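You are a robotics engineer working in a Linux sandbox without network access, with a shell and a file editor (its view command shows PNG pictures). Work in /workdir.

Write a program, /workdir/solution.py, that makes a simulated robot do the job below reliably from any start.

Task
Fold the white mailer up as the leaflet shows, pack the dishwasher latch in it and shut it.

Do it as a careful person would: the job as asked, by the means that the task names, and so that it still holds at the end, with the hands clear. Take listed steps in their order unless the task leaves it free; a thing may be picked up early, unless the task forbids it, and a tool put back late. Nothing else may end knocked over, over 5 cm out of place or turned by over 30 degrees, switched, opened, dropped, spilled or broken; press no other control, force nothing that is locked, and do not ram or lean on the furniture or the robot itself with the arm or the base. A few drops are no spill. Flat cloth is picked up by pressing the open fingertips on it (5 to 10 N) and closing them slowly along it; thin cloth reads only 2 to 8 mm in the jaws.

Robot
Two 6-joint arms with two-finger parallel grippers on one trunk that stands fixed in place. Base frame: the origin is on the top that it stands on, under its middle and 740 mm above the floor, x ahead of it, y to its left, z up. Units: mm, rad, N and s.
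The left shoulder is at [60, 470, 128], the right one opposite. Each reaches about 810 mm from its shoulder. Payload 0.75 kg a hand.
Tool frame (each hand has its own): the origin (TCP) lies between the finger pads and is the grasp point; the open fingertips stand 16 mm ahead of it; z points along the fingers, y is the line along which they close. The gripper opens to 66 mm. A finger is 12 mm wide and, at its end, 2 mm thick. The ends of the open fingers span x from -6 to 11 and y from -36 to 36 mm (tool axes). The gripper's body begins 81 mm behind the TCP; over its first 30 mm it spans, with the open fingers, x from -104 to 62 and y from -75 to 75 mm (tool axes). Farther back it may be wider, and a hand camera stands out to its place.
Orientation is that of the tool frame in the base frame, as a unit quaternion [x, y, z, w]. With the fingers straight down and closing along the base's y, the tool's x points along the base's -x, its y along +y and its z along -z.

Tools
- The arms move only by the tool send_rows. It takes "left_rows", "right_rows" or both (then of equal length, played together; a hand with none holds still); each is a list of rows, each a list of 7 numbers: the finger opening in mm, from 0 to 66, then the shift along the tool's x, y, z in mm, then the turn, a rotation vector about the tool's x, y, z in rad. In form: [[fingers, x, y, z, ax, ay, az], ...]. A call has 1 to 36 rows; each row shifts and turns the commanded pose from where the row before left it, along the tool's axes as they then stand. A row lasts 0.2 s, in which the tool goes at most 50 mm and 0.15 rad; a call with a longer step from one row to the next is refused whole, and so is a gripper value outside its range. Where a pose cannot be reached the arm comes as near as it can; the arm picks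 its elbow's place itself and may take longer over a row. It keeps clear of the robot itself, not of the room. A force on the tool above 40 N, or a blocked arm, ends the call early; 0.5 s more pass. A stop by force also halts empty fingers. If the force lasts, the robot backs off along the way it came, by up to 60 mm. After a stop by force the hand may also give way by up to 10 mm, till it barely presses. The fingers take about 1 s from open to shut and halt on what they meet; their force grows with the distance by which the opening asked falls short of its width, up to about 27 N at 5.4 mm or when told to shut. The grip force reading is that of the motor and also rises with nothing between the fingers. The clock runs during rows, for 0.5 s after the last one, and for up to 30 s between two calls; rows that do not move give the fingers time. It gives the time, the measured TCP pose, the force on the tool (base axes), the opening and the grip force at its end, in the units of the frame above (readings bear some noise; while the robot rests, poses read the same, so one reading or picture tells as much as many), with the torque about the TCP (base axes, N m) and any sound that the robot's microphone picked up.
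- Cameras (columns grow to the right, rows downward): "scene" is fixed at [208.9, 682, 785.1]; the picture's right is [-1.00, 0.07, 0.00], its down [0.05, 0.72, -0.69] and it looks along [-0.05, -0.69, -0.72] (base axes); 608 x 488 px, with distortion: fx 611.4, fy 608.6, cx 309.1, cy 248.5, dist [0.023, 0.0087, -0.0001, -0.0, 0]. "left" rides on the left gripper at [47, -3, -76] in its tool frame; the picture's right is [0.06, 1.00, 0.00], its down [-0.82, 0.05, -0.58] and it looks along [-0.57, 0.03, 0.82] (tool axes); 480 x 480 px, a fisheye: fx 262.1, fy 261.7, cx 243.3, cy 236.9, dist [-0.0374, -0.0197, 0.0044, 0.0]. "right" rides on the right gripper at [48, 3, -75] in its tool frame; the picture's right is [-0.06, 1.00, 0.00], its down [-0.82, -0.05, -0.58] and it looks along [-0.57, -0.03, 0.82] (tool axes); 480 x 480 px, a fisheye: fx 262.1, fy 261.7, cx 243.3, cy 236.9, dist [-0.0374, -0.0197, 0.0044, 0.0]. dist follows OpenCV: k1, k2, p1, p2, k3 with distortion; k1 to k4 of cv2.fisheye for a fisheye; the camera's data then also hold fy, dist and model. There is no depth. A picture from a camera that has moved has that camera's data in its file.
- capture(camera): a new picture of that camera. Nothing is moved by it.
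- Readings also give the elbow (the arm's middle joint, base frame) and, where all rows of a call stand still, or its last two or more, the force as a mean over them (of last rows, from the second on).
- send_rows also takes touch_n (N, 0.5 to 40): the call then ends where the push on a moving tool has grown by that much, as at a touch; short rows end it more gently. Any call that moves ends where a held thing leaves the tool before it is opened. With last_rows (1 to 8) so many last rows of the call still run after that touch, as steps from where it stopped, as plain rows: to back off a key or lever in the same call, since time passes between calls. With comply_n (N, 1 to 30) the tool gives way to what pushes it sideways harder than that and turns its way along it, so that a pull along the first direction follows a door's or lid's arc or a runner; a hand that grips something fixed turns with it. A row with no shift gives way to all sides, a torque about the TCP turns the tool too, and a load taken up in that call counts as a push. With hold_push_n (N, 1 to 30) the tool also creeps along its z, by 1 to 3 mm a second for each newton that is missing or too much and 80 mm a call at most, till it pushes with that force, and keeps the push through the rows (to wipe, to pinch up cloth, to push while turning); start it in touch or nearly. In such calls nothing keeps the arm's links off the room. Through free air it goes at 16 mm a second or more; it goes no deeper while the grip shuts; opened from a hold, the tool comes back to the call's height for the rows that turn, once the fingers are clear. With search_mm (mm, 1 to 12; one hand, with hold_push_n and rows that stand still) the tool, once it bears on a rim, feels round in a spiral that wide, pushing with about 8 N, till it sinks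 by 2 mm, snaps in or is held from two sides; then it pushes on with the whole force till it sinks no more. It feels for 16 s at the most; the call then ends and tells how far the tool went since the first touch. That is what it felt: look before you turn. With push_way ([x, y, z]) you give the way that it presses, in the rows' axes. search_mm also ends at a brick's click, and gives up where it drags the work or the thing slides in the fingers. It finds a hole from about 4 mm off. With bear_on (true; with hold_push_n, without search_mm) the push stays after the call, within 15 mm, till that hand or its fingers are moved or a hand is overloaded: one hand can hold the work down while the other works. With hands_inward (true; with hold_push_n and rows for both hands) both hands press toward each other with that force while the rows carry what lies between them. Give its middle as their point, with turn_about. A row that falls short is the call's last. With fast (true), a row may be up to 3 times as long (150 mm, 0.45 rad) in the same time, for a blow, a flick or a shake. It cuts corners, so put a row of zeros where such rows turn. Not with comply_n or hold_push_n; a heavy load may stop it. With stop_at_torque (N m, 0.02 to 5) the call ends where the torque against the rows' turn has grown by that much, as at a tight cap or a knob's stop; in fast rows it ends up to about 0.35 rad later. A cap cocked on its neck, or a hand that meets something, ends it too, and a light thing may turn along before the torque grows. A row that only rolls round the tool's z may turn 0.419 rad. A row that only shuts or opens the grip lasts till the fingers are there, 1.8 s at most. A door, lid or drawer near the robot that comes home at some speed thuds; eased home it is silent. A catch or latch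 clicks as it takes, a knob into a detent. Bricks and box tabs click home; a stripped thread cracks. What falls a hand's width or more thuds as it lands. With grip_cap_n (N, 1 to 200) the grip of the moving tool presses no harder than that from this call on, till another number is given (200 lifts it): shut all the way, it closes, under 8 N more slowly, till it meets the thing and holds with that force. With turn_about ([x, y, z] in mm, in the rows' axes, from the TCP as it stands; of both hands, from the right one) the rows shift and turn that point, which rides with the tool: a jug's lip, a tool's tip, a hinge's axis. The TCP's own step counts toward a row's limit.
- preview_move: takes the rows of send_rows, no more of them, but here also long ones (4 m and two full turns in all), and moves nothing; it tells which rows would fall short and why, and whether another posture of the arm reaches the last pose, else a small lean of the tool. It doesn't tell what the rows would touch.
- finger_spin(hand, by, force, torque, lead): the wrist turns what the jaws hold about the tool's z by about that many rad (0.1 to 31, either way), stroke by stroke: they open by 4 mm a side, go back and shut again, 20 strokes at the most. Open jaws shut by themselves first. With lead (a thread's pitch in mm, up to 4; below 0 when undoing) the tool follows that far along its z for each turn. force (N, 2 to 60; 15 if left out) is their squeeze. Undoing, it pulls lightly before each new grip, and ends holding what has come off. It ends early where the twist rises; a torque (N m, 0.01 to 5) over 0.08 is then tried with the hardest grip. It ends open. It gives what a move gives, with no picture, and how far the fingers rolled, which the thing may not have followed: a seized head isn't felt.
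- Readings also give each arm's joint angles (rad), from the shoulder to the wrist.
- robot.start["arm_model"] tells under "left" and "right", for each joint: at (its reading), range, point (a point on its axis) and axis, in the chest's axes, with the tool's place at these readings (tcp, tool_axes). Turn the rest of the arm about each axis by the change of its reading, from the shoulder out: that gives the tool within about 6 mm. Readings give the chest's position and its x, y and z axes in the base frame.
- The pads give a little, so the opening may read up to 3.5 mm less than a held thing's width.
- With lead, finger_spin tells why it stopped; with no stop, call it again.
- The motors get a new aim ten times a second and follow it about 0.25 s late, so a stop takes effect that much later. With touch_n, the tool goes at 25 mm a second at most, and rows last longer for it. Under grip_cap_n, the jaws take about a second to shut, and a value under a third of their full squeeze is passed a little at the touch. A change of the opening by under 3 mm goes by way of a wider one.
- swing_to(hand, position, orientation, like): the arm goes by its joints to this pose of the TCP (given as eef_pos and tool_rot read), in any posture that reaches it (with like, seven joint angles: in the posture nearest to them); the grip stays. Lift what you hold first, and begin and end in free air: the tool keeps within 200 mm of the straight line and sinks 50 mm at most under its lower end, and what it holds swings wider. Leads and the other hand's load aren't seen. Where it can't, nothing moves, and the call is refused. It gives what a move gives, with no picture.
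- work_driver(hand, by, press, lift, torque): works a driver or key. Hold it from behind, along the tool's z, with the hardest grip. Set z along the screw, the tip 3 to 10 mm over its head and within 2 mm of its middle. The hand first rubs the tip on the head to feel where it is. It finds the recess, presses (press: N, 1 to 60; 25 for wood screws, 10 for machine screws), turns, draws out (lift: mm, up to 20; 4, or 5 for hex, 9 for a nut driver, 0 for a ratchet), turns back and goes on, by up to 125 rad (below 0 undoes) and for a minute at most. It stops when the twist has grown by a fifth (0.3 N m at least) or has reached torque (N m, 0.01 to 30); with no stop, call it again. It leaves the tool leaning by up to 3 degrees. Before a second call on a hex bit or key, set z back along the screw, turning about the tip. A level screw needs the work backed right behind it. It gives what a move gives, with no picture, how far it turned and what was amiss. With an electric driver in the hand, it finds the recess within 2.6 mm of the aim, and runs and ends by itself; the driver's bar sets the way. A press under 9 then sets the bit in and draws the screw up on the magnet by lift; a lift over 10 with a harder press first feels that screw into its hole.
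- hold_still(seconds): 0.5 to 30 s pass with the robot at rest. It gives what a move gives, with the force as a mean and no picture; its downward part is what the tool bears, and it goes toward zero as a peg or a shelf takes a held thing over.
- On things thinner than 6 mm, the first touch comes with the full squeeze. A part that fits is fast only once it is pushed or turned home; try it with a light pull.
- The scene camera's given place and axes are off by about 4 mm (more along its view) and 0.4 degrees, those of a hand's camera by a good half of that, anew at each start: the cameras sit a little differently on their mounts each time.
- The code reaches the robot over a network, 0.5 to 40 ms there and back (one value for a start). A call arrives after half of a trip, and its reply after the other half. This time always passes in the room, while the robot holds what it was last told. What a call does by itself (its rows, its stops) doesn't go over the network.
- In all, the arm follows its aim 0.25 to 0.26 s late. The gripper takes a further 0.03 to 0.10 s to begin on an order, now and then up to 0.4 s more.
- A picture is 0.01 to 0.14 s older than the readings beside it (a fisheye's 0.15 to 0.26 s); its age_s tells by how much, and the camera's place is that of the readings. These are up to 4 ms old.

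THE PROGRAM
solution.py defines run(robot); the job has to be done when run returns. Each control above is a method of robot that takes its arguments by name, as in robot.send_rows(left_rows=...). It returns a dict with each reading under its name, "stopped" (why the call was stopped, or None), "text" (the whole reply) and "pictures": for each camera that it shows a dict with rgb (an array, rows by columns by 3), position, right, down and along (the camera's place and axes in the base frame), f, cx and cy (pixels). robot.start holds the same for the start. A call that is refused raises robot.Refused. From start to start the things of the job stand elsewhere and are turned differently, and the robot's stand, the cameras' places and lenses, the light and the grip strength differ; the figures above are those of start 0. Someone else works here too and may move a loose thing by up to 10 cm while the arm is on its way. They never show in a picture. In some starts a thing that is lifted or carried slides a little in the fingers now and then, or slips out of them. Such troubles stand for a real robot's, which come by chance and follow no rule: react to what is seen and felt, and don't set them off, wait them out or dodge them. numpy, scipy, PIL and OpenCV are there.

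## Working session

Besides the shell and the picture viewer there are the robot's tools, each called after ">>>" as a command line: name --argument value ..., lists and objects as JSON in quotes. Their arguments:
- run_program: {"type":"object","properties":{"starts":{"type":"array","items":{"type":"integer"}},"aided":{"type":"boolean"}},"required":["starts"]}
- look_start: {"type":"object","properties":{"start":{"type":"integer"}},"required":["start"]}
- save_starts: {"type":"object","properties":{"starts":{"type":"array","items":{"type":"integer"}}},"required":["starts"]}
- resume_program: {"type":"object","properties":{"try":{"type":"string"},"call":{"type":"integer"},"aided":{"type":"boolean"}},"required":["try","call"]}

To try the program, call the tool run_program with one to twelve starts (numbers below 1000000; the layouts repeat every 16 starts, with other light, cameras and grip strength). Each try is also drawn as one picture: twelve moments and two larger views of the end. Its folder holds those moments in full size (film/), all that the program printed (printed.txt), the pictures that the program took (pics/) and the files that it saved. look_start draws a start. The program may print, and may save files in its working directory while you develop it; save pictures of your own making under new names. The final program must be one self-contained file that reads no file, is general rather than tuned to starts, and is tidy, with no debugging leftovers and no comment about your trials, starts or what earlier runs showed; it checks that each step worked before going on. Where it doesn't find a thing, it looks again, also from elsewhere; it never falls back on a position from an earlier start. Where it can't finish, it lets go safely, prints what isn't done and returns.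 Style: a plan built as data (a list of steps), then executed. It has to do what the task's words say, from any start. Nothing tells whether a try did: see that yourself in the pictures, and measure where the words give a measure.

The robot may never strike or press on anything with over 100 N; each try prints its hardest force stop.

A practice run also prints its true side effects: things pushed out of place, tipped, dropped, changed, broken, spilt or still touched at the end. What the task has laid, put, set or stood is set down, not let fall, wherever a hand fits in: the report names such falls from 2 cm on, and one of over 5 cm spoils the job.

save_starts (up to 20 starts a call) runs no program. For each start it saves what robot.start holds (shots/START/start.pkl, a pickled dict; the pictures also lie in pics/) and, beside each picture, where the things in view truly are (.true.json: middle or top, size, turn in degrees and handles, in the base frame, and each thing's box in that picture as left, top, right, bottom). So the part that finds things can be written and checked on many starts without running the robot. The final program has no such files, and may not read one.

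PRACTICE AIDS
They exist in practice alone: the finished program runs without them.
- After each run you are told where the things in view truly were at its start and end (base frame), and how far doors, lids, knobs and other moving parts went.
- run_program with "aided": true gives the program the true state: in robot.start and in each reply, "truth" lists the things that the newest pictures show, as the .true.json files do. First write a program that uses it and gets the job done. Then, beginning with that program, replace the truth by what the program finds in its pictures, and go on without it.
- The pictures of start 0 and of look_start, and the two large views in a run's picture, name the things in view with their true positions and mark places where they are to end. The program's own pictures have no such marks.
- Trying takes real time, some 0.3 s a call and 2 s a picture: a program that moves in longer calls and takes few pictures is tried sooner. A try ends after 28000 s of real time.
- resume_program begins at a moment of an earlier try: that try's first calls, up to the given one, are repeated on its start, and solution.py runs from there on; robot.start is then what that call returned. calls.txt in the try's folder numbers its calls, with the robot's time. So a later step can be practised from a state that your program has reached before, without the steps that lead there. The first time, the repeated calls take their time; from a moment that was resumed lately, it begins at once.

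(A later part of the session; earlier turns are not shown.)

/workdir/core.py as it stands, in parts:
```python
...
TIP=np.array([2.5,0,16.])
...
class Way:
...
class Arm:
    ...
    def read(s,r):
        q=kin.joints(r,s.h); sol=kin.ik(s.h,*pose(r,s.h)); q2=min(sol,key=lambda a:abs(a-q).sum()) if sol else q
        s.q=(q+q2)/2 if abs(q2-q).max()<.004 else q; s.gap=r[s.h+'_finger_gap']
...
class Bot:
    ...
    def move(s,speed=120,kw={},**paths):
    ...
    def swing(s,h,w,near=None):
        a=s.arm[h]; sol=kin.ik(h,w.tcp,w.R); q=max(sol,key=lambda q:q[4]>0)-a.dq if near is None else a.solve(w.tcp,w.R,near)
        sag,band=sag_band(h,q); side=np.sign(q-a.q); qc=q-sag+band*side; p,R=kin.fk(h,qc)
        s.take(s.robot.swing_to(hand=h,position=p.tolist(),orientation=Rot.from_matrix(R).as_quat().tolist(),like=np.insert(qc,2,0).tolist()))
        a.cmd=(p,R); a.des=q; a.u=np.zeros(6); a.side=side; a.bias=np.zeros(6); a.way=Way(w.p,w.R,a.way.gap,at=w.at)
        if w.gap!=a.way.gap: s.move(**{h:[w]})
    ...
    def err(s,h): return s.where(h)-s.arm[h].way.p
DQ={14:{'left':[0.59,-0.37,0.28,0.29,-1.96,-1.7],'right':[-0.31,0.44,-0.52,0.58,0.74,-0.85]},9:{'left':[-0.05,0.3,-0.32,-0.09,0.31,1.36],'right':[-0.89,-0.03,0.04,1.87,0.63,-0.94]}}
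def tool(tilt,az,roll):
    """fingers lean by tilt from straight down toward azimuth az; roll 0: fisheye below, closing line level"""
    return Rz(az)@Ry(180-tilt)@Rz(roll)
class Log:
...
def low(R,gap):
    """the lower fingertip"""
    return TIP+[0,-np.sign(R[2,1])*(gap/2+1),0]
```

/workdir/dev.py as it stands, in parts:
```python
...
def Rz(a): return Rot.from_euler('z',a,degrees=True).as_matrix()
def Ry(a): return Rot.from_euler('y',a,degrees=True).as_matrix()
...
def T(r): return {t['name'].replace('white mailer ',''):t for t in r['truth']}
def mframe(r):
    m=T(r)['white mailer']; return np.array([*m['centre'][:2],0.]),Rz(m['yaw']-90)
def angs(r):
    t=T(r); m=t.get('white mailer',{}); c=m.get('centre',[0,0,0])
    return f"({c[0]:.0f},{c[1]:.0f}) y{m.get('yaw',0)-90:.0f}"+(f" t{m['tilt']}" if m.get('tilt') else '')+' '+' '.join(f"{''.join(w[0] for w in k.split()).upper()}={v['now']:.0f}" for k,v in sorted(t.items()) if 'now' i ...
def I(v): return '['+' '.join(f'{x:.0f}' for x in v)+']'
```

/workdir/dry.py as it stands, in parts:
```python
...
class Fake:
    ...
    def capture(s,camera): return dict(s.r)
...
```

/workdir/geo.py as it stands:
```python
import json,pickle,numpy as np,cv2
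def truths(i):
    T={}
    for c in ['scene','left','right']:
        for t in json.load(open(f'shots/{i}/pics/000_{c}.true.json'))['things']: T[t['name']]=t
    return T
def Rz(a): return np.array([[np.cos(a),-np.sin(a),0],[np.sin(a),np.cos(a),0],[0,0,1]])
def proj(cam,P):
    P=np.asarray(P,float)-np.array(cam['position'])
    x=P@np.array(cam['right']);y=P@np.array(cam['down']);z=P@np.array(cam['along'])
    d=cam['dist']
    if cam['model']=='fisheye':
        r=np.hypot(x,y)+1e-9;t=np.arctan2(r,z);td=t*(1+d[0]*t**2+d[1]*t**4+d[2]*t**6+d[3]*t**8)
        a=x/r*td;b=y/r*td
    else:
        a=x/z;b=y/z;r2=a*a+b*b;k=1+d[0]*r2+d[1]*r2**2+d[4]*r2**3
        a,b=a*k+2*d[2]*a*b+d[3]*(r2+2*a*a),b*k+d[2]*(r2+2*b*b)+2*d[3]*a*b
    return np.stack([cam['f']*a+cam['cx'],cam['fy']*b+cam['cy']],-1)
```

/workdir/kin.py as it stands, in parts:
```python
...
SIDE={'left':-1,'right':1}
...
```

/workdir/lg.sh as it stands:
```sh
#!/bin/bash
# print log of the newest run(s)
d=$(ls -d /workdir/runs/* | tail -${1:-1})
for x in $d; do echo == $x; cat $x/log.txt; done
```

View /workdir/tmp/a.png

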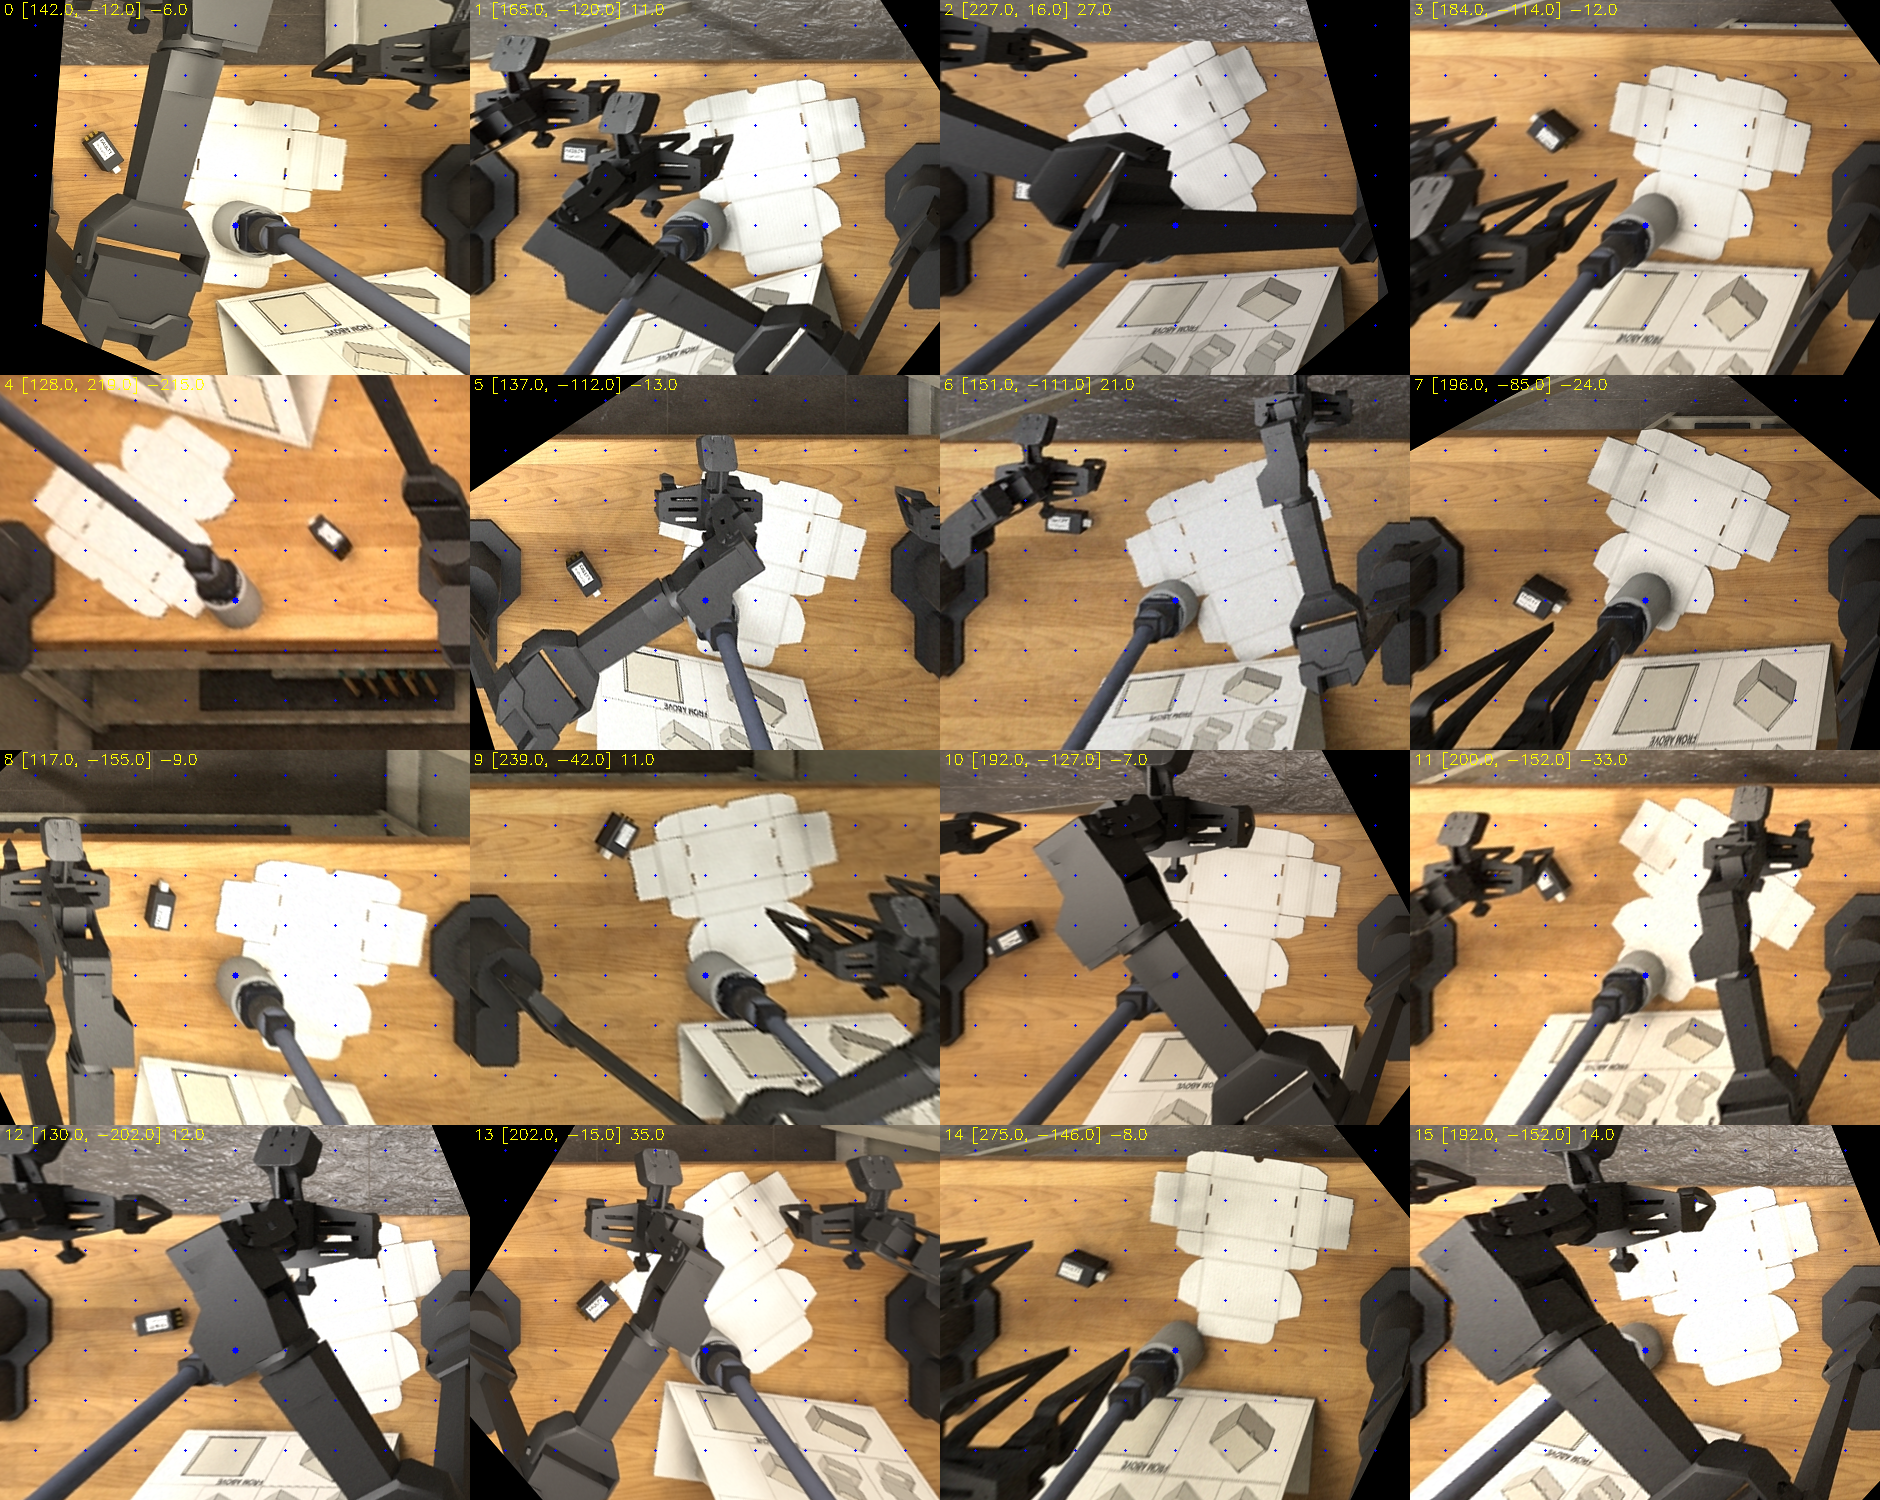

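```bash
cd /workdir
cp solution.py tmp/exp017.py
cat > solution.py <<'EOF'
import os,sys
sys.path.insert(0,'/workdir')
from core import *
def run(robot):
    b=Bot(robot); log=Log()
    for h in SIDE: b.arm[h].dq=np.radians(DQ[9][h])
    c,M=mframe(robot.start); robot.capture(camera='scene')
    def W(p,R,g=0,push=(0,0,0),at=TIP): return Way(c+M@np.array(p,float),M@R,g,M@np.array(push,float),at)
    def st(tag): log(tag,I(M.T@b.err('left')),I(M.T@b.err('right')),'F',I(M.T@b.r['right_ft_force']),angs(b.r))
    def pad(R,g,sgn): return TIP+[0,sgn*np.sign(R[0,1])*g/2,0]
    Rl,Rr=tool(15,-90,180),tool(15,90,180)
    def two(z,N=0): return dict(left=[W([0,110,z],Rl,0,[0,0,-N])],right=[W([0,-110,z],Rr,0,[0,0,-N])])
    b.swing('left',two(60)['left'][0]); b.swing('right',two(60)['right'][0]); b.move(**two(10),speed=80); b.move(**two(4,8),speed=30); st('two')
    c,M=np.array([228,-25,0.]),Rz(-4); b.move(**two(4,8),speed=40); b.move(**two(8),speed=30); b.move(**two(60)); st('free')
    if 'dry' not in b.r: c,M=mframe(b.r)
    Rh=Ry(30)@tool(0,180,90)@Rz(90); Rh=tool(30,180,180)
    Rv=tool(0,-90,0)
    def lidpt(a,lid,r):
        a1,a2=np.radians(a),np.radians(a+lid); return np.array([-56.5-51.2*np.cos(a1)-(r-51.2)*np.cos(a2),1.5+51.2*np.sin(a1)+(r-51.2)*np.sin(a2)])
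    def edge(a,r=147,push=0,up=0):
        x,z=lidpt(a,a*.6,r); t=np.radians(a*1.6)
        return W([x,-103,z-1.2],Rv,66,[push*np.cos(t)+up*np.sin(t),0,-push*np.sin(t)+up*np.cos(t)],pad(Rv,66,-1))
    b.swing('left',W([5,10,50],Rh,66)); b.swing('right',edge(10,160))
    b.move(left=[W([5,10,12],Rh,66),W([5,10,5.5],Rh,66,push=[0,0,-25])],right=[edge(1,157),edge(0,156,up=-1)],speed=30); st('hold')
    b.move(right=[edge(0,147),edge(0,147,9)],speed=30); st('edge')
    for a in (2,5,10,15,20,25):
        b.move(right=[edge(a,147,9,min(2.5,a/5))],speed=30); st(a)
    robot.capture(camera='scene')
    b.move(right=[edge(a,147,4) for a in (20,15,10)]+[edge(8,160),edge(30,170)],speed=40); st('rel')
    if 'dry' not in b.r and T(b.r)['back wall']['now']<4: return
    def peg(a,lid,y=-106,r=118):
        f=np.clip((a-10)/60,0,1); R=Ry(f*85)@tool(55+f*15,90,-90); x,z=lidpt(a,lid,r); t=np.radians(a+lid)
        return W([x-2*np.sin(t),y,z-2*np.cos(t)],R,66,at=low(tool(55,90,-90),66))
    b.swing('right',peg(25,0,-150)); b.move(right=[peg(2,0,-140),peg(2,0,-112)],speed=50); st('under')
    for a in (15,30,50,70,90,110,120,130):
        b.move(right=[peg(a,min(a*.6,18))],speed=60); st(a)
        if a in(30,110): robot.capture(camera='scene')
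    b.move(right=[peg(a,0) for a in (130,110,90,70,55)],speed=80); st('rel')
EOF
python dry.py 9 | tail -22
```

```text
Traceback (most recent call last):
  File "/workdir/dry.py", line 35, in <module>
    f=Fake(int(sys.argv[1])); run=runpy.run_path('/workdir/solution.py')['run']; os.chdir('/workdir/tmp'); run(f); print('dry ok',f.n,'calls')
                                                                                                           ~~~^^^
  File "/workdir/solution.py", line 27, in run
    b.move(right=[edge(a,147,9,min(2.5,a/5))],speed=30); st(a)
    ~~~~~~^^^^^^^^^^^^^^^^^^^^^^^^^^^^^^^^^^^^^^^^^^^^^
  File "/workdir/core.py", line 55, in move
    for h,(a,b) in seg.items(): rows[h]+=[s.arm[h].row(blend(a,b,(k+1)/n)) for k in range(n)]
                                          ~~~~~~~~~~~~^^^^^^^^^^^^^^^^^^^^
  File "/workdir/core.py", line 34, in row
    q=s.solve(w.tcp,w.R,s.des); sag,band=sag_band(s.h,q)
  File "/workdir/core.py", line 31, in solve
    if not sol: raise ValueError(f'{s.h} cannot reach {p}')
                ^^^^^^^^^^^^^^^^^^^^^^^^^^^^^^^^^^^^^^^^^^^
ValueError: right cannot reach [  52.8 -118.5   39.9]
```

```bash
cd /workdir && sed -i 's/Rv=tool(0,-90,0)/Rv=tool(0,-72,0)/' solution.py && python dry.py 9 | tail -22
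```

```text
JUMP right [ 1.6 -0.1  2.8  0.  -0.5 -1.4] [ 1.6 -0.2  2.8  3.   0.5  1.9]
dry ok 33 calls
```

```bash
cd /workdir && sed -i 's/q=max(sol,key=lambda q:q\[4\]>0)-a.dq/q=min(sol,key=lambda q:abs(q[3]))-a.dq/' core.py && python dry.py 9 | tail -22
```

```text
dry ok 33 calls
```

>>> run_program --starts '[9]' --aided true

```text
start 9: the program ran to its end; ended at 40 s after 24 calls; force stops 0; side effects: mailer is still touched; picture: runs/018_start9/film.png
truly, at the start (base frame, mm): white mailer middle [239.0, -42.0, 2.0], turned 101.0 degrees; dishwasher latch middle [283.0, 200.0, 12.0], turned 150.0 degrees; white mailer inside top [235.0, -43.0, 3.0], turned 101.0 degrees; white mailer left front ear middle [340.0, -138.0, 2.0], turned to -0.0 degrees (shut 90.0, open 0.0); white mailer left outer wall middle [262.0, -159.0, 2.0], turned to -0.0 degrees (shut 90.0, open 0.0); white mailer front wall middle [319.0, -26.0, 2.0], turned to 0.0 degrees (shut 90.0, open 0.0); white mailer left wall top middle [268.0, -187.0, 2.0], turned to 0.0 degrees (shut 90.0, open 0.0); white mailer left inner wall middle [273.0, -215.0, 2.0], turned to 0.0 degrees (shut 90.0, open 0.0); white mailer left back ear middle [182.0, -170.0, 2.0], turned to 0.0 degrees (shut 90.0, open 0.0); white mailer right front ear middle [295.0, 86.0, 2.0], turned to -0.0 degrees (shut 90.0, open 0.0); white mailer back wall middle [158.0, -58.0, 2.0], turned to -0.0 degrees (shut 90.0, open 0.0); white mailer right inner wall middle [204.0, 131.0, 2.0], turned to 0.0 degrees (shut 90.0, open 0.0); white mailer right wall top middle [209.0, 103.0, 2.0], turned to 0.0 degrees (shut 90.0, open 0.0); white mailer right outer wall middle [215.0, 75.0, 2.0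], turned to -0.0 degrees (shut 90.0, open 0.0); white mailer left lid wing middle [98.0, -173.0, 2.0], turned to 0.0 degrees (shut 90.0, open 0.0); white mailer lid middle [79.0, -74.0, 2.0], turned to -0.0 degrees (shut 90.0, open 0.0)
truly, at the end (base frame, mm): white mailer middle [230.0, -29.0, 2.0], turned 91.0 degrees; dishwasher latch middle [283.0, 200.0, 12.0], turned 150.0 degrees; white mailer inside top [226.0, -29.0, 3.0], turned 91.0 degrees; white mailer front wall middle [311.0, -28.0, 2.0], turned to 0.4 degrees (shut 90.0, open 0.0); white mailer back wall middle [148.0, -29.0, 2.0], turned to 0.0 degrees (shut 90.0, open 0.0); white mailer right outer wall middle [229.0, 90.0, 2.0], turned to 0.1 degrees (shut 90.0, open 0.0); white mailer right front ear middle [309.0, 87.0, 2.0], turned to 0.0 degrees (shut 90.0, open 0.0); white mailer left lid wing middle [67.0, -130.0, 2.0], turned to 0.0 degrees (shut 90.0, open 0.0); white mailer left outer wall middle [231.0, -148.0, 2.0], turned to 0.0 degrees (shut 90.0, open 0.0); white mailer right wall top middle [228.0, 119.0, 2.0], turned to 0.2 degrees (shut 90.0, open 0.0); white mailer right back ear middle [148.0, 85.0, 2.0], turned to 0.0 degrees (shut 90.0, open 0.0); white mailer left front ear middle [311.0, -142.0, 2.0], turned to 0.0 degrees (shut 90.0, open 0.0); white mailer left back ear middle [150.0, -144.0, 2.0], turned to 0.1 degrees (shut 90.0, open 0.0); white mailer left wall top middle [231.0, -176.0, 2.0], turned to 0.2 degrees (shut 90.0, open 0.0); white mailer lid middle [67.0, -30.0, 2.0], turned to -0.0 degrees (shut 90.0, open 0.0); white mailer right inner wall middle [228.0, 148.0, 2.0], turned to -0.0 degrees (shut 90.0, open 0.0)
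truly, parts that move: white mailer left front ear turns from 90 (shut) to 0 (open) degrees: -0 at the start, -0 to 0.1 on the way, 0 at the end; white mailer left outer wall turns from 90 (shut) to 0 (open) degrees: -0 at the start, -0 to -0 on the way, 0 at the end; white mailer front wall turns from 90 (shut) to 0 (open) degrees: 0 at the start, 0 to 0.4 on the way, 0.4 at the end; white mailer left wall top turns from 90 (shut) to 0 (open) degrees: 0 at the start, 0 to 0.2 on the way, 0.2 at the end; white mailer left inner wall turns from 90 (shut) to 0 (open) degrees: 0 at the start, 0 to 0 on the way, -0 at the end; white mailer left back ear turns from 90 (shut) to 0 (open) degrees: 0 at the start, 0 to 0.1 on the way, 0.1 at the end; white mailer right front ear turns from 90 (shut) to 0 (open) degrees: -0 at the start, -0 to -0 on the way, 0 at the end; white mailer back wall turns from 90 (shut) to 0 (open) degrees: -0 at the start, -0 to -0 on the way, 0 at the end
```

```bash
cd /workdir && ./lg.sh
```

```text
== /workdir/runs/018_start9
two [-3 3 -1] [-2 -2 -1] F [-1 -1 15] (239,-42) y11 
free [-0 0 -1] [0 1 0] F [0 0 -4] (229,-29) y0 
hold [0 3 -2] [-0 -1 2] F [-2 -0 14] (229,-29) y0 
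edge [0 3 -2] [2 -3 2] F [-3 -0 3] (230,-29) y1 
2 [0 3 -2] [5 -1 -0] F [-1 -0 -3] (230,-29) y1 
5 [0 3 -2] [6 -1 -1] F [1 0 -4] (230,-29) y1 
10 [0 3 -2] [7 -1 -0] F [-1 0 -4] (230,-29) y1 
15 [0 3 -2] [6 -1 -1] F [-0 1 -3] (230,-29) y1 
20 [0 3 -2] [7 -2 -2] F [-1 -0 -3] (230,-29) y1 
25 [0 3 -2] [6 -2 -2] F [-0 1 -4] (230,-29) y1 
rel [0 3 -2] [0 -1 1] F [-0 -0 -3] (230,-29) y1 
```

```bash
cd /workdir && sed -i 's/Rv=tool(0,-72,0)/Rv=tool(12,18,-90)/' solution.py && python dry.py 9 | tail -22
```

```text
dry ok 33 calls
```

>>> run_program --starts '[9]' --aided true

```text
start 9: the program ran to its end; ended at 41 s after 24 calls; force stops 0; side effects: mailer is still touched; picture: runs/019_start9/film.png
truly, at the start (base frame, mm): white mailer middle [239.0, -42.0, 2.0], turned 101.0 degrees; dishwasher latch middle [283.0, 200.0, 12.0], turned 150.0 degrees; white mailer inside top [235.0, -43.0, 3.0], turned 101.0 degrees; white mailer left front ear middle [340.0, -138.0, 2.0], turned to -0.0 degrees (shut 90.0, open 0.0); white mailer left outer wall middle [262.0, -159.0, 2.0], turned to -0.0 degrees (shut 90.0, open 0.0); white mailer front wall middle [319.0, -26.0, 2.0], turned to 0.0 degrees (shut 90.0, open 0.0); white mailer left wall top middle [268.0, -187.0, 2.0], turned to 0.0 degrees (shut 90.0, open 0.0); white mailer left inner wall middle [273.0, -215.0, 2.0], turned to 0.0 degrees (shut 90.0, open 0.0); white mailer left back ear middle [182.0, -170.0, 2.0], turned to 0.0 degrees (shut 90.0, open 0.0); white mailer right front ear middle [295.0, 86.0, 2.0], turned to -0.0 degrees (shut 90.0, open 0.0); white mailer back wall middle [158.0, -58.0, 2.0], turned to -0.0 degrees (shut 90.0, open 0.0); white mailer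 right inner wall middle [204.0, 131.0, 2.0], turned to 0.0 degrees (shut 90.0, open 0.0); white mailer right wall top middle [209.0, 103.0, 2.0], turned to 0.0 degrees (shut 90.0, open 0.0); white mailer right outer wall middle [215.0, 75.0, 2.0], turned to -0.0 degrees (shut 90.0, open 0.0); white mailer left lid wing middle [98.0, -173.0, 2.0], turned to 0.0 degrees (shut 90.0, open 0.0); white mailer lid middle [79.0, -74.0, 2.0], turned to -0.0 degrees (shut 90.0, open 0.0)
truly, at the end (base frame, mm): white mailer middle [229.0, -28.0, 2.0], turned 91.0 degrees; dishwasher latch middle [283.0, 200.0, 12.0], turned 150.0 degrees; white mailer inside top [225.0, -28.0, 3.0], turned 91.0 degrees; white mailer front wall middle [311.0, -27.0, 2.0], turned to 0.0 degrees (shut 90.0, open 0.0); white mailer back wall middle [147.0, -29.0, 2.0], turned to 0.0 degrees (shut 90.0, open 0.0); white mailer right outer wall middle [228.0, 91.0, 2.0], turned to 0.1 degrees (shut 90.0, open 0.0); white mailer right front ear middle [309.0, 87.0, 2.0], turned to 0.0 degrees (shut 90.0, open 0.0); white mailer left outer wall middle [230.0, -147.0, 2.0], turned to 0.0 degrees (shut 90.0, open 0.0); white mailer right wall top middle [228.0, 120.0, 2.0], turned to 0.2 degrees (shut 90.0, open 0.0); white mailer left lid wing middle [66.0, -130.0, 2.0], turned to 1.4 degrees (shut 90.0, open 0.0); white mailer right back ear middle [147.0, 86.0, 2.0], turned to 0.0 degrees (shut 90.0, open 0.0); white mailer left front ear middle [311.0, -142.0, 2.0], turned to 0.0 degrees (shut 90.0, open 0.0); white mailer left back ear middle [149.0, -143.0, 2.0], turned to 0.0 degrees (shut 90.0, open 0.0); white mailer left wall top middle [230.0, -176.0, 2.0], turned to 0.2 degrees (shut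 90.0, open 0.0); white mailer right inner wall middle [227.0, 148.0, 2.0], turned to -0.0 degrees (shut 90.0, open 0.0); white mailer lid middle [67.0, -30.0, 2.0], turned to -0.0 degrees (shut 90.0, open 0.0)
truly, parts that move: white mailer left front ear turns from 90 (shut) to 0 (open) degrees: -0 at the start, -0 to -0 on the way, 0 at the end; white mailer left outer wall turns from 90 (shut) to 0 (open) degrees: -0 at the start, -0 to -0 on the way, 0 at the end; white mailer front wall turns from 90 (shut) to 0 (open) degrees: 0 at the start, 0 to 0 on the way, 0 at the end; white mailer left wall top turns from 90 (shut) to 0 (open) degrees: 0 at the start, 0 to 0.2 on the way, 0.2 at the end; white mailer left inner wall turns from 90 (shut) to 0 (open) degrees: 0 at the start, 0 to 0 on the way, -0 at the end; white mailer left back ear turns from 90 (shut) to 0 (open) degrees: 0 at the start, 0 to 0 on the way, 0 at the end; white mailer right front ear turns from 90 (shut) to 0 (open) degrees: -0 at the start, -0 to -0 on the way, 0 at the end; white mailer back wall turns from 90 (shut) to 0 (open) degrees: -0 at the start, -0 to 1.6 on the way, 0 at the end
```

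```bash
cd /workdir && ./lg.sh
```

```text
== /workdir/runs/019_start9
two [-2 3 -1] [-1 -2 -0] F [-1 0 15] (239,-42) y11 
free [-0 1 -1] [-1 1 0] F [0 0 -4] (229,-28) y1 
hold [2 3 -2] [-1 -1 0] F [-2 2 10] (229,-28) y1 
edge [2 3 -2] [1 -2 0] F [-4 5 0] (229,-28) y1 
2 [2 3 -2] [1 -3 -1] F [-3 -2 -5] (229,-28) y1 BW=2
5 [2 3 -1] [4 -2 0] F [1 0 -4] (229,-28) y1 
10 [2 3 -1] [6 -1 0] F [-1 0 -5] (229,-28) y1 
15 [2 3 -1] [5 -2 -0] F [-1 1 -3] (229,-28) y1 
20 [2 3 -1] [6 -2 -1] F [-1 -1 -3] (229,-28) y1 
25 [2 3 -1] [5 -2 -2] F [-0 1 -4] (229,-28) y1 
rel [2 3 -1] [0 -1 1] F [-1 -0 -3] (229,-28) y1 
```

```bash
cd /workdir && sed -i 's/np.array(\[228,-25,0.\])/np.array([228,-175,0.])/; s/Rh=tool(30,180,180)/Rh=tool(30,-85,180)/; s/Rl,Rr=tool(15,-90,180),/Rl,Rr=tool(20,-85,180),/; s/\[5,10,/[-10,30,/g' solution.py && python dry.py 9 | tail -22
```

```text
Traceback (most recent call last):
  File "/workdir/dry.py", line 35, in <module>
    f=Fake(int(sys.argv[1])); run=runpy.run_path('/workdir/solution.py')['run']; os.chdir('/workdir/tmp'); run(f); print('dry ok',f.n,'calls')
                                                                                                           ~~~^^^
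  File "/workdir/solution.py", line 34, in run
    b.swing('right',peg(25,0,-150)); b.move(right=[peg(2,0,-140),peg(2,0,-112)],speed=50); st('under')
    ~~~~~~~^^^^^^^^^^^^^^^^^^^^^^^^
  File "/workdir/core.py", line 65, in swing
    a=s.arm[h]; sol=kin.ik(h,w.tcp,w.R); q=min(sol,key=lambda q:abs(q[3]))-a.dq if near is None else a.solve(w.tcp,w.R,near)
                                           ~~~^^^^^^^^^^^^^^^^^^^^^^^^^^^^
ValueError: min() iterable argument is empty
```

```bash
cd /workdir && cp solution.py tmp/exp019.py && python - <<'EOF'
s=open('solution.py').read()
s=s[:s.index("    if 'dry' not in b.r and T(b.r)['back wall']")]
open('solution.py','w').write(s)
EOF
python dry.py 9 | tail -22
```

```text
dry ok 22 calls
```

>>> run_program --starts '[9]' --aided true

```text
start 9: the program ran to its end; ended at 42 s after 24 calls; force stops 0; side effects: mailer is still touched; picture: runs/020_start9/film.png
truly, at the start (base frame, mm): white mailer middle [239.0, -42.0, 2.0], turned 101.0 degrees; dishwasher latch middle [283.0, 200.0, 12.0], turned 150.0 degrees; white mailer inside top [235.0, -43.0, 3.0], turned 101.0 degrees; white mailer left front ear middle [340.0, -138.0, 2.0], turned to -0.0 degrees (shut 90.0, open 0.0); white mailer left outer wall middle [262.0, -159.0, 2.0], turned to -0.0 degrees (shut 90.0, open 0.0); white mailer front wall middle [319.0, -26.0, 2.0], turned to 0.0 degrees (shut 90.0, open 0.0); white mailer left wall top middle [268.0, -187.0, 2.0], turned to 0.0 degrees (shut 90.0, open 0.0); white mailer left inner wall middle [273.0, -215.0, 2.0], turned to 0.0 degrees (shut 90.0, open 0.0); white mailer left back ear middle [182.0, -170.0, 2.0], turned to 0.0 degrees (shut 90.0, open 0.0); white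 mailer right front ear middle [295.0, 86.0, 2.0], turned to -0.0 degrees (shut 90.0, open 0.0); white mailer back wall middle [158.0, -58.0, 2.0], turned to -0.0 degrees (shut 90.0, open 0.0); white mailer right inner wall middle [204.0, 131.0, 2.0], turned to 0.0 degrees (shut 90.0, open 0.0); white mailer right wall top middle [209.0, 103.0, 2.0], turned to 0.0 degrees (shut 90.0, open 0.0); white mailer right outer wall middle [215.0, 75.0, 2.0], turned to -0.0 degrees (shut 90.0, open 0.0); white mailer left lid wing middle [98.0, -173.0, 2.0], turned to 0.0 degrees (shut 90.0, open 0.0); white mailer lid middle [79.0, -74.0, 2.0], turned to -0.0 degrees (shut 90.0, open 0.0)
truly, at the end (base frame, mm): white mailer middle [233.0, -167.0, 2.0], turned 87.0 degrees; dishwasher latch middle [283.0, 200.0, 12.0], turned 150.0 degrees; white mailer inside top [229.0, -167.0, 3.0], turned 87.0 degrees; white mailer right outer wall middle [240.0, -48.0, 2.0], turned to 0.1 degrees (shut 90.0, open 0.0); white mailer back wall middle [151.0, -162.0, 2.0], turned to 0.1 degrees (shut 90.0, open 0.0); white mailer right back ear middle [159.0, -48.0, 2.0], turned to 0.1 degrees (shut 90.0, open 0.0); white mailer right wall top middle [241.0, -19.0, 2.0], turned to 0.6 degrees (shut 90.0, open 0.0); white mailer front wall middle [314.0, -172.0, 2.0], turned to 0.1 degrees (shut 90.0, open 0.0); white mailer right front ear middle [320.0, -57.0, 2.0], turned to 0.1 degrees (shut 90.0, open 0.0); white mailer right inner wall middle [243.0, 9.0, 2.0], turned to -0.0 degrees (shut 90.0, open 0.0); white mailer left lid wing middle [63.0, -257.0, 3.0], turned to 1.2 degrees (shut 90.0, open 0.0); white mailer lid middle [70.0, -157.0, 2.0], turned to 0.6 degrees (shut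 90.0, open 0.0); white mailer left back ear middle [145.0, -276.0, 2.0], turned to 0.0 degrees (shut 90.0, open 0.0); white mailer right lid wing middle [75.0, -57.0, 2.0], turned to 0.1 degrees (shut 90.0, open 0.0); white mailer left outer wall middle [226.0, -286.0, 2.0], turned to 0.0 degrees (shut 90.0, open 0.0); white mailer tuck flap middle [-6.0, -152.0, 3.0], turned to -0.0 degrees (shut 90.0, open 0.0)
truly, parts that move: white mailer left front ear turns from 90 (shut) to 0 (open) degrees: -0 at the start, -0 to -0 on the way, 0 at the end; white mailer left outer wall turns from 90 (shut) to 0 (open) degrees: -0 at the start, -0 to -0 on the way, 0 at the end; white mailer front wall turns from 90 (shut) to 0 (open) degrees: 0 at the start, 0 to 0.1 on the way, 0.1 at the end; white mailer left wall top turns from 90 (shut) to 0 (open) degrees: 0 at the start, 0 to 0.2 on the way, 0.2 at the end; white mailer left inner wall turns from 90 (shut) to 0 (open) degrees: 0 at the start, 0 to 0 on the way, -0 at the end; white mailer left back ear turns from 90 (shut) to 0 (open) degrees: 0 at the start, 0 to 0 on the way, 0 at the end; white mailer right front ear turns from 90 (shut) to 0 (open) degrees: -0 at the start, -0 to 0.1 on the way, 0.1 at the end; white mailer back wall turns from 90 (shut) to 0 (open) degrees: -0 at the start, -0 to 4.2 on the way, 0.1 at the end
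```

```bash
cd /workdir && ./lg.sh
```

```text
== /workdir/runs/020_start9
two [-2 3 -0] [-2 -3 -0] F [-2 -2 14] (239,-42) y11 
free [0 1 -2] [1 -1 0] F [0 0 -5] (232,-167) y-4 
hold [-5 3 -3] [0 -2 0] F [-1 -2 10] (232,-167) y-4 
edge [-4 2 -2] [1 -2 -0] F [-6 4 2] (232,-167) y-3 
2 [-4 3 -2] [2 -4 -2] F [-4 -1 -5] (233,-167) y-3 BW=2
5 [-4 3 -2] [2 -4 -2] F [-3 -1 -4] (233,-167) y-3 BW=4 L=3
10 [-4 3 -2] [4 -3 -1] F [-1 -1 -3] (233,-167) y-3 
15 [-4 3 -2] [4 -3 -1] F [-1 0 -3] (233,-167) y-3 
20 [-4 3 -2] [6 -3 -2] F [0 -1 -3] (233,-167) y-3 
25 [-4 3 -2] [4 -3 -2] F [-1 0 -4] (233,-167) y-3 
rel [-4 3 -2] [-0 0 1] F [-2 -1 -3] (233,-167) y-3 
```

```bash
cd /workdir && python - <<'EOF'
s=open('solution.py').read()
s=s[:s.index("    b.move(right=[edge(0,147),edge(0,147,9)]")]
s+='''    for N,sp in ((9,200),(5,200),(14,200),(9,60),(20,200)):
        b.move(right=[edge(10,160),edge(1,157),edge(0,156,up=-2)],speed=50)
        b.move(right=[edge(0,147,up=-1),edge(0,147,N)],speed=40); st(('edge',N,sp))
        b.move(right=[edge(8,147,N,1.5)],speed=sp); st('up')
        b.move(right=[edge(8,162)],speed=60); st('rel')
        b.move(right=[edge(10,160),edge(1,157),edge(0,156,up=-2)],speed=50)
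        b.move(right=[edge(0,147,up=-1),edge(0,147,N),edge(8,147,N,1.5),edge(16,147,N,2.5),edge(24,147,N,2.5)],speed=sp); st('up')
        b.move(right=[edge(24,165)],speed=60); st('rel')
        if 'dry' not in b.r and T(b.r)['back wall']['now']>3: break
'''
open('solution.py','w').write(s)
EOF
python dry.py 9 | tail -22
```

```text
dry ok 49 calls
```

>>> run_program --starts '[9]' --aided true

```text
start 9: the program ran to its end; ended at 41 s after 22 calls; force stops 0; side effects: mailer is still touched; picture: runs/021_start9/film.png
truly, at the start (base frame, mm): white mailer middle [239.0, -42.0, 2.0], turned 101.0 degrees; dishwasher latch middle [283.0, 200.0, 12.0], turned 150.0 degrees; white mailer inside top [235.0, -43.0, 3.0], turned 101.0 degrees; white mailer left front ear middle [340.0, -138.0, 2.0], turned to -0.0 degrees (shut 90.0, open 0.0); white mailer left outer wall middle [262.0, -159.0, 2.0], turned to -0.0 degrees (shut 90.0, open 0.0); white mailer front wall middle [319.0, -26.0, 2.0], turned to 0.0 degrees (shut 90.0, open 0.0); white mailer left wall top middle [268.0, -187.0, 2.0], turned to 0.0 degrees (shut 90.0, open 0.0); white mailer left inner wall middle [273.0, -215.0, 2.0], turned to 0.0 degrees (shut 90.0, open 0.0); white mailer left back ear middle [182.0, -170.0, 2.0], turned to 0.0 degrees (shut 90.0, open 0.0); white mailer right front ear middle [295.0, 86.0, 2.0], turned to -0.0 degrees (shut 90.0, open 0.0); white mailer back wall middle [158.0, -58.0, 2.0], turned to -0.0 degrees (shut 90.0, open 0.0); white mailer right inner wall middle [204.0, 131.0, 2.0], turned to 0.0 degrees (shut 90.0, open 0.0); white mailer right wall top middle [209.0, 103.0, 2.0], turned to 0.0 degrees (shut 90.0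, open 0.0); white mailer right outer wall middle [215.0, 75.0, 2.0], turned to -0.0 degrees (shut 90.0, open 0.0); white mailer left lid wing middle [98.0, -173.0, 2.0], turned to 0.0 degrees (shut 90.0, open 0.0); white mailer lid middle [79.0, -74.0, 2.0], turned to -0.0 degrees (shut 90.0, open 0.0)
truly, at the end (base frame, mm): white mailer middle [233.0, -167.0, 2.0], turned 87.0 degrees; dishwasher latch middle [283.0, 200.0, 12.0], turned 150.0 degrees; white mailer inside top [229.0, -167.0, 3.0], turned 87.0 degrees; white mailer right outer wall middle [240.0, -49.0, 2.0], turned to 0.0 degrees (shut 90.0, open 0.0); white mailer back wall middle [151.0, -163.0, 3.0], turned to 3.4 degrees (shut 90.0, open 0.0); white mailer right back ear middle [159.0, -49.0, 3.0], turned to 0.1 degrees (shut 90.0, open 0.0); white mailer right wall top middle [242.0, -20.0, 2.0], turned to 0.7 degrees (shut 90.0, open 0.0); white mailer front wall middle [315.0, -172.0, 2.0], turned to 0.1 degrees (shut 90.0, open 0.0); white mailer left lid wing middle [64.0, -259.0, 6.0], turned to 0.4 degrees (shut 90.0, open 0.0); white mailer right front ear middle [320.0, -57.0, 2.0], turned to 0.1 degrees (shut 90.0, open 0.0); white mailer right inner wall middle [243.0, 8.0, 2.0], turned to -0.0 degrees (shut 90.0, open 0.0); white mailer lid middle [71.0, -159.0, 6.0], turned to -1.7 degrees (shut 90.0, open 0.0); white mailer left back ear middle [147.0, -277.0, 3.0], turned to 0.0 degrees (shut 90.0, open 0.0); white mailer tuck flap middle [-5.0, -154.0, 8.0], turned to 0.2 degrees (shut 90.0, open 0.0); white mailer right lid wing middle [75.0, -58.0, 6.0], turned to 0.1 degrees (shut 90.0, open 0.0); white mailer left outer wall middle [227.0, -286.0, 2.0], turned to 0.2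 degrees (shut 90.0, open 0.0)
truly, parts that move: white mailer left front ear turns from 90 (shut) to 0 (open) degrees: -0 at the start, -0 to -0 on the way, 0 at the end; white mailer left outer wall turns from 90 (shut) to 0 (open) degrees: -0 at the start, -0 to 0.2 on the way, 0.2 at the end; white mailer front wall turns from 90 (shut) to 0 (open) degrees: 0 at the start, 0 to 0.1 on the way, 0.1 at the end; white mailer left wall top turns from 90 (shut) to 0 (open) degrees: 0 at the start, 0 to 0.3 on the way, 0.3 at the end; white mailer left inner wall turns from 90 (shut) to 0 (open) degrees: 0 at the start, 0 to 0 on the way, -0 at the end; white mailer left back ear turns from 90 (shut) to 0 (open) degrees: 0 at the start, 0 to 0 on the way, 0 at the end; white mailer right front ear turns from 90 (shut) to 0 (open) degrees: -0 at the start, -0 to 0.1 on the way, 0.1 at the end; white mailer back wall turns from 90 (shut) to 0 (open) degrees: -0 at the start, -0 to 23 on the way, 3.4 at the end
```

```bash
cd /workdir && ./lg.sh
```

```text
== /workdir/runs/021_start9
two [-2 3 -1] [-1 -3 -1] F [-2 -2 15] (239,-42) y11 
free [1 0 -2] [1 -0 -0] F [-0 0 -5] (232,-168) y-4 
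hold [-4 3 -2] [-0 -2 0] F [-3 -5 15] (232,-168) y-4 
('edge', 9, 200) [-4 3 -2] [1 -1 0] F [-5 3 4] (233,-168) y-4 
up [-3 3 -2] [5 -3 -2] F [-1 0 -4] (233,-168) y-3 
rel [-3 3 -2] [0 -1 -0] F [2 -2 -1] (233,-168) y-3 
up [-3 3 -2] [1 -5 -3] F [-4 -1 -3] (233,-167) y-3 BW=23 LLW=6 L=13
rel [-3 3 -2] [-0 0 0] F [1 1 -3] (233,-167) y-3 BW=3 L=-2
```

```bash
cd /workdir
python - <<'EOF'
s=open('tmp/exp019.py').read()
a=s.index("    b.move(right=[edge(0,147),edge(0,147,9)]"); z=s.index("    if 'dry' not in b.r and T(b.r)['back wall']")
s=s[:a]+'''    N=9
    b.move(right=[edge(0,147,up=-1),edge(0,147,N)]+[edge(a,147,N,2) for a in(8,20,32,20)]+[edge(10,147,3),edge(10,165)],speed=220); st('flick'); robot.capture(camera='scene')
'''+s[z:]
s=s.replace("def edge(a,r=147,push=0,up=0):\n        x,z=lidpt(a,a*.6,r); t=np.radians(a*1.6)","def edge(a,r=147,push=0,up=0):\n        l=min(a*.6,16); x,z=lidpt(a,l,r); t=np.radians(a+l)")
open('solution.py','w').write(s)
EOF
python dry.py 9 | tail -22
```

```text
Traceback (most recent call last):
  File "/workdir/dry.py", line 35, in <module>
    f=Fake(int(sys.argv[1])); run=runpy.run_path('/workdir/solution.py')['run']; os.chdir('/workdir/tmp'); run(f); print('dry ok',f.n,'calls')
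                                                                                                           ~~~^^^
  File "/workdir/solution.py", line 31, in run
    b.swing('right',peg(25,0,-150)); b.move(right=[peg(2,0,-140),peg(2,0,-112)],speed=50); st('under')
    ~~~~~~~^^^^^^^^^^^^^^^^^^^^^^^^
  File "/workdir/core.py", line 65, in swing
    a=s.arm[h]; sol=kin.ik(h,w.tcp,w.R); q=min(sol,key=lambda q:abs(q[3]))-a.dq if near is None else a.solve(w.tcp,w.R,near)
                                           ~~~^^^^^^^^^^^^^^^^^^^^^^^^^^^^
ValueError: min() iterable argument is empty
```

```bash
cd /workdir && sed -i 's/np.array(\[228,-175,0.\])/np.array([228,-25,0.])/; s/Rh=tool(30,-85,180)/Rh=tool(30,180,180)/; s/\[-10,30,/[5,10,/g' solution.py && python dry.py 9 | tail -22
```

```text
dry ok 26 calls
```

>>> run_program --starts '[9]' --aided true

```text
start 9: the program ran to its end; ended at 31 s after 17 calls; force stops 0; side effects: mailer is still touched; picture: runs/022_start9/film.png
truly, at the start (base frame, mm): white mailer middle [239.0, -42.0, 2.0], turned 101.0 degrees; dishwasher latch middle [283.0, 200.0, 12.0], turned 150.0 degrees; white mailer inside top [235.0, -43.0, 3.0], turned 101.0 degrees; white mailer left front ear middle [340.0, -138.0, 2.0], turned to -0.0 degrees (shut 90.0, open 0.0); white mailer left outer wall middle [262.0, -159.0, 2.0], turned to -0.0 degrees (shut 90.0, open 0.0); white mailer front wall middle [319.0, -26.0, 2.0], turned to 0.0 degrees (shut 90.0, open 0.0); white mailer left wall top middle [268.0, -187.0, 2.0], turned to 0.0 degrees (shut 90.0, open 0.0); white mailer left inner wall middle [273.0, -215.0, 2.0], turned to 0.0 degrees (shut 90.0, open 0.0); white mailer left back ear middle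 [182.0, -170.0, 2.0], turned to 0.0 degrees (shut 90.0, open 0.0); white mailer right front ear middle [295.0, 86.0, 2.0], turned to -0.0 degrees (shut 90.0, open 0.0); white mailer back wall middle [158.0, -58.0, 2.0], turned to -0.0 degrees (shut 90.0, open 0.0); white mailer right inner wall middle [204.0, 131.0, 2.0], turned to 0.0 degrees (shut 90.0, open 0.0); white mailer right wall top middle [209.0, 103.0, 2.0], turned to 0.0 degrees (shut 90.0, open 0.0); white mailer right outer wall middle [215.0, 75.0, 2.0], turned to -0.0 degrees (shut 90.0, open 0.0); white mailer left lid wing middle [98.0, -173.0, 2.0], turned to 0.0 degrees (shut 90.0, open 0.0); white mailer lid middle [79.0, -74.0, 2.0], turned to -0.0 degrees (shut 90.0, open 0.0)
truly, at the end (base frame, mm): white mailer middle [230.0, -28.0, 2.0], turned 91.0 degrees; dishwasher latch middle [283.0, 200.0, 12.0], turned 150.0 degrees; white mailer inside top [226.0, -28.0, 3.0], turned 91.0 degrees; white mailer front wall middle [312.0, -27.0, 2.0], turned to 0.0 degrees (shut 90.0, open 0.0); white mailer left lid wing middle [68.0, -132.0, 2.0], turned to 0.1 degrees (shut 90.0, open 0.0); white mailer back wall middle [148.0, -30.0, 2.0], turned to 0.2 degrees (shut 90.0, open 0.0); white mailer right outer wall middle [228.0, 91.0, 2.0], turned to 0.0 degrees (shut 90.0, open 0.0); white mailer lid middle [68.0, -31.0, 2.0], turned to 0.1 degrees (shut 90.0, open 0.0); white mailer right front ear middle [309.0, 88.0, 2.0], turned to 0.0 degrees (shut 90.0, open 0.0); white mailer tuck flap middle [-9.0, -33.0, 3.0], turned to -0.0 degrees (shut 90.0, open 0.0); white mailer left back ear middle [151.0, -144.0, 2.0], turned to 0.1 degrees (shut 90.0, open 0.0); white mailer left outer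 wall middle [232.0, -147.0, 2.0], turned to 0.0 degrees (shut 90.0, open 0.0); white mailer right wall top middle [227.0, 119.0, 2.0], turned to 0.2 degrees (shut 90.0, open 0.0); white mailer right back ear middle [147.0, 85.0, 2.0], turned to 0.0 degrees (shut 90.0, open 0.0); white mailer left front ear middle [313.0, -141.0, 2.0], turned to 0.0 degrees (shut 90.0, open 0.0); white mailer left wall top middle [233.0, -176.0, 2.0], turned to 0.2 degrees (shut 90.0, open 0.0)
truly, parts that move: white mailer left front ear turns from 90 (shut) to 0 (open) degrees: -0 at the start, -0 to -0 on the way, 0 at the end; white mailer left outer wall turns from 90 (shut) to 0 (open) degrees: -0 at the start, -0 to -0 on the way, 0 at the end; white mailer front wall turns from 90 (shut) to 0 (open) degrees: 0 at the start, 0 to 0 on the way, 0 at the end; white mailer left wall top turns from 90 (shut) to 0 (open) degrees: 0 at the start, 0 to 0.2 on the way, 0.2 at the end; white mailer left inner wall turns from 90 (shut) to 0 (open) degrees: 0 at the start, 0 to 0 on the way, -0 at the end; white mailer left back ear turns from 90 (shut) to 0 (open) degrees: 0 at the start, 0 to 0.1 on the way, 0.1 at the end; white mailer right front ear turns from 90 (shut) to 0 (open) degrees: -0 at the start, -0 to -0 on the way, 0 at the end; white mailer back wall turns from 90 (shut) to 0 (open) degrees: -0 at the start, -0 to 0.2 on the way, 0.2 at the end
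```

```bash
cd /workdir && ./lg.sh; ls runs/022*/pics/*.png
```

```text
== /workdir/runs/022_start9
two [-2 3 -1] [-1 -3 -0] F [-0 -1 14] (239,-42) y11 
free [-0 0 -1] [-0 1 0] F [0 0 -5] (230,-28) y1 
hold [1 3 -1] [-1 -2 -0] F [-1 -3 6] (230,-28) y1 
flick [1 2 -2] [-1 0 3] F [-1 0 -3] (230,-28) y1 
runs/022_start9/pics/000_left.png
runs/022_start9/pics/000_right.png
runs/022_start9/pics/000_scene.png
runs/022_start9/pics/001_scene.png
runs/022_start9/pics/022_scene.png
```

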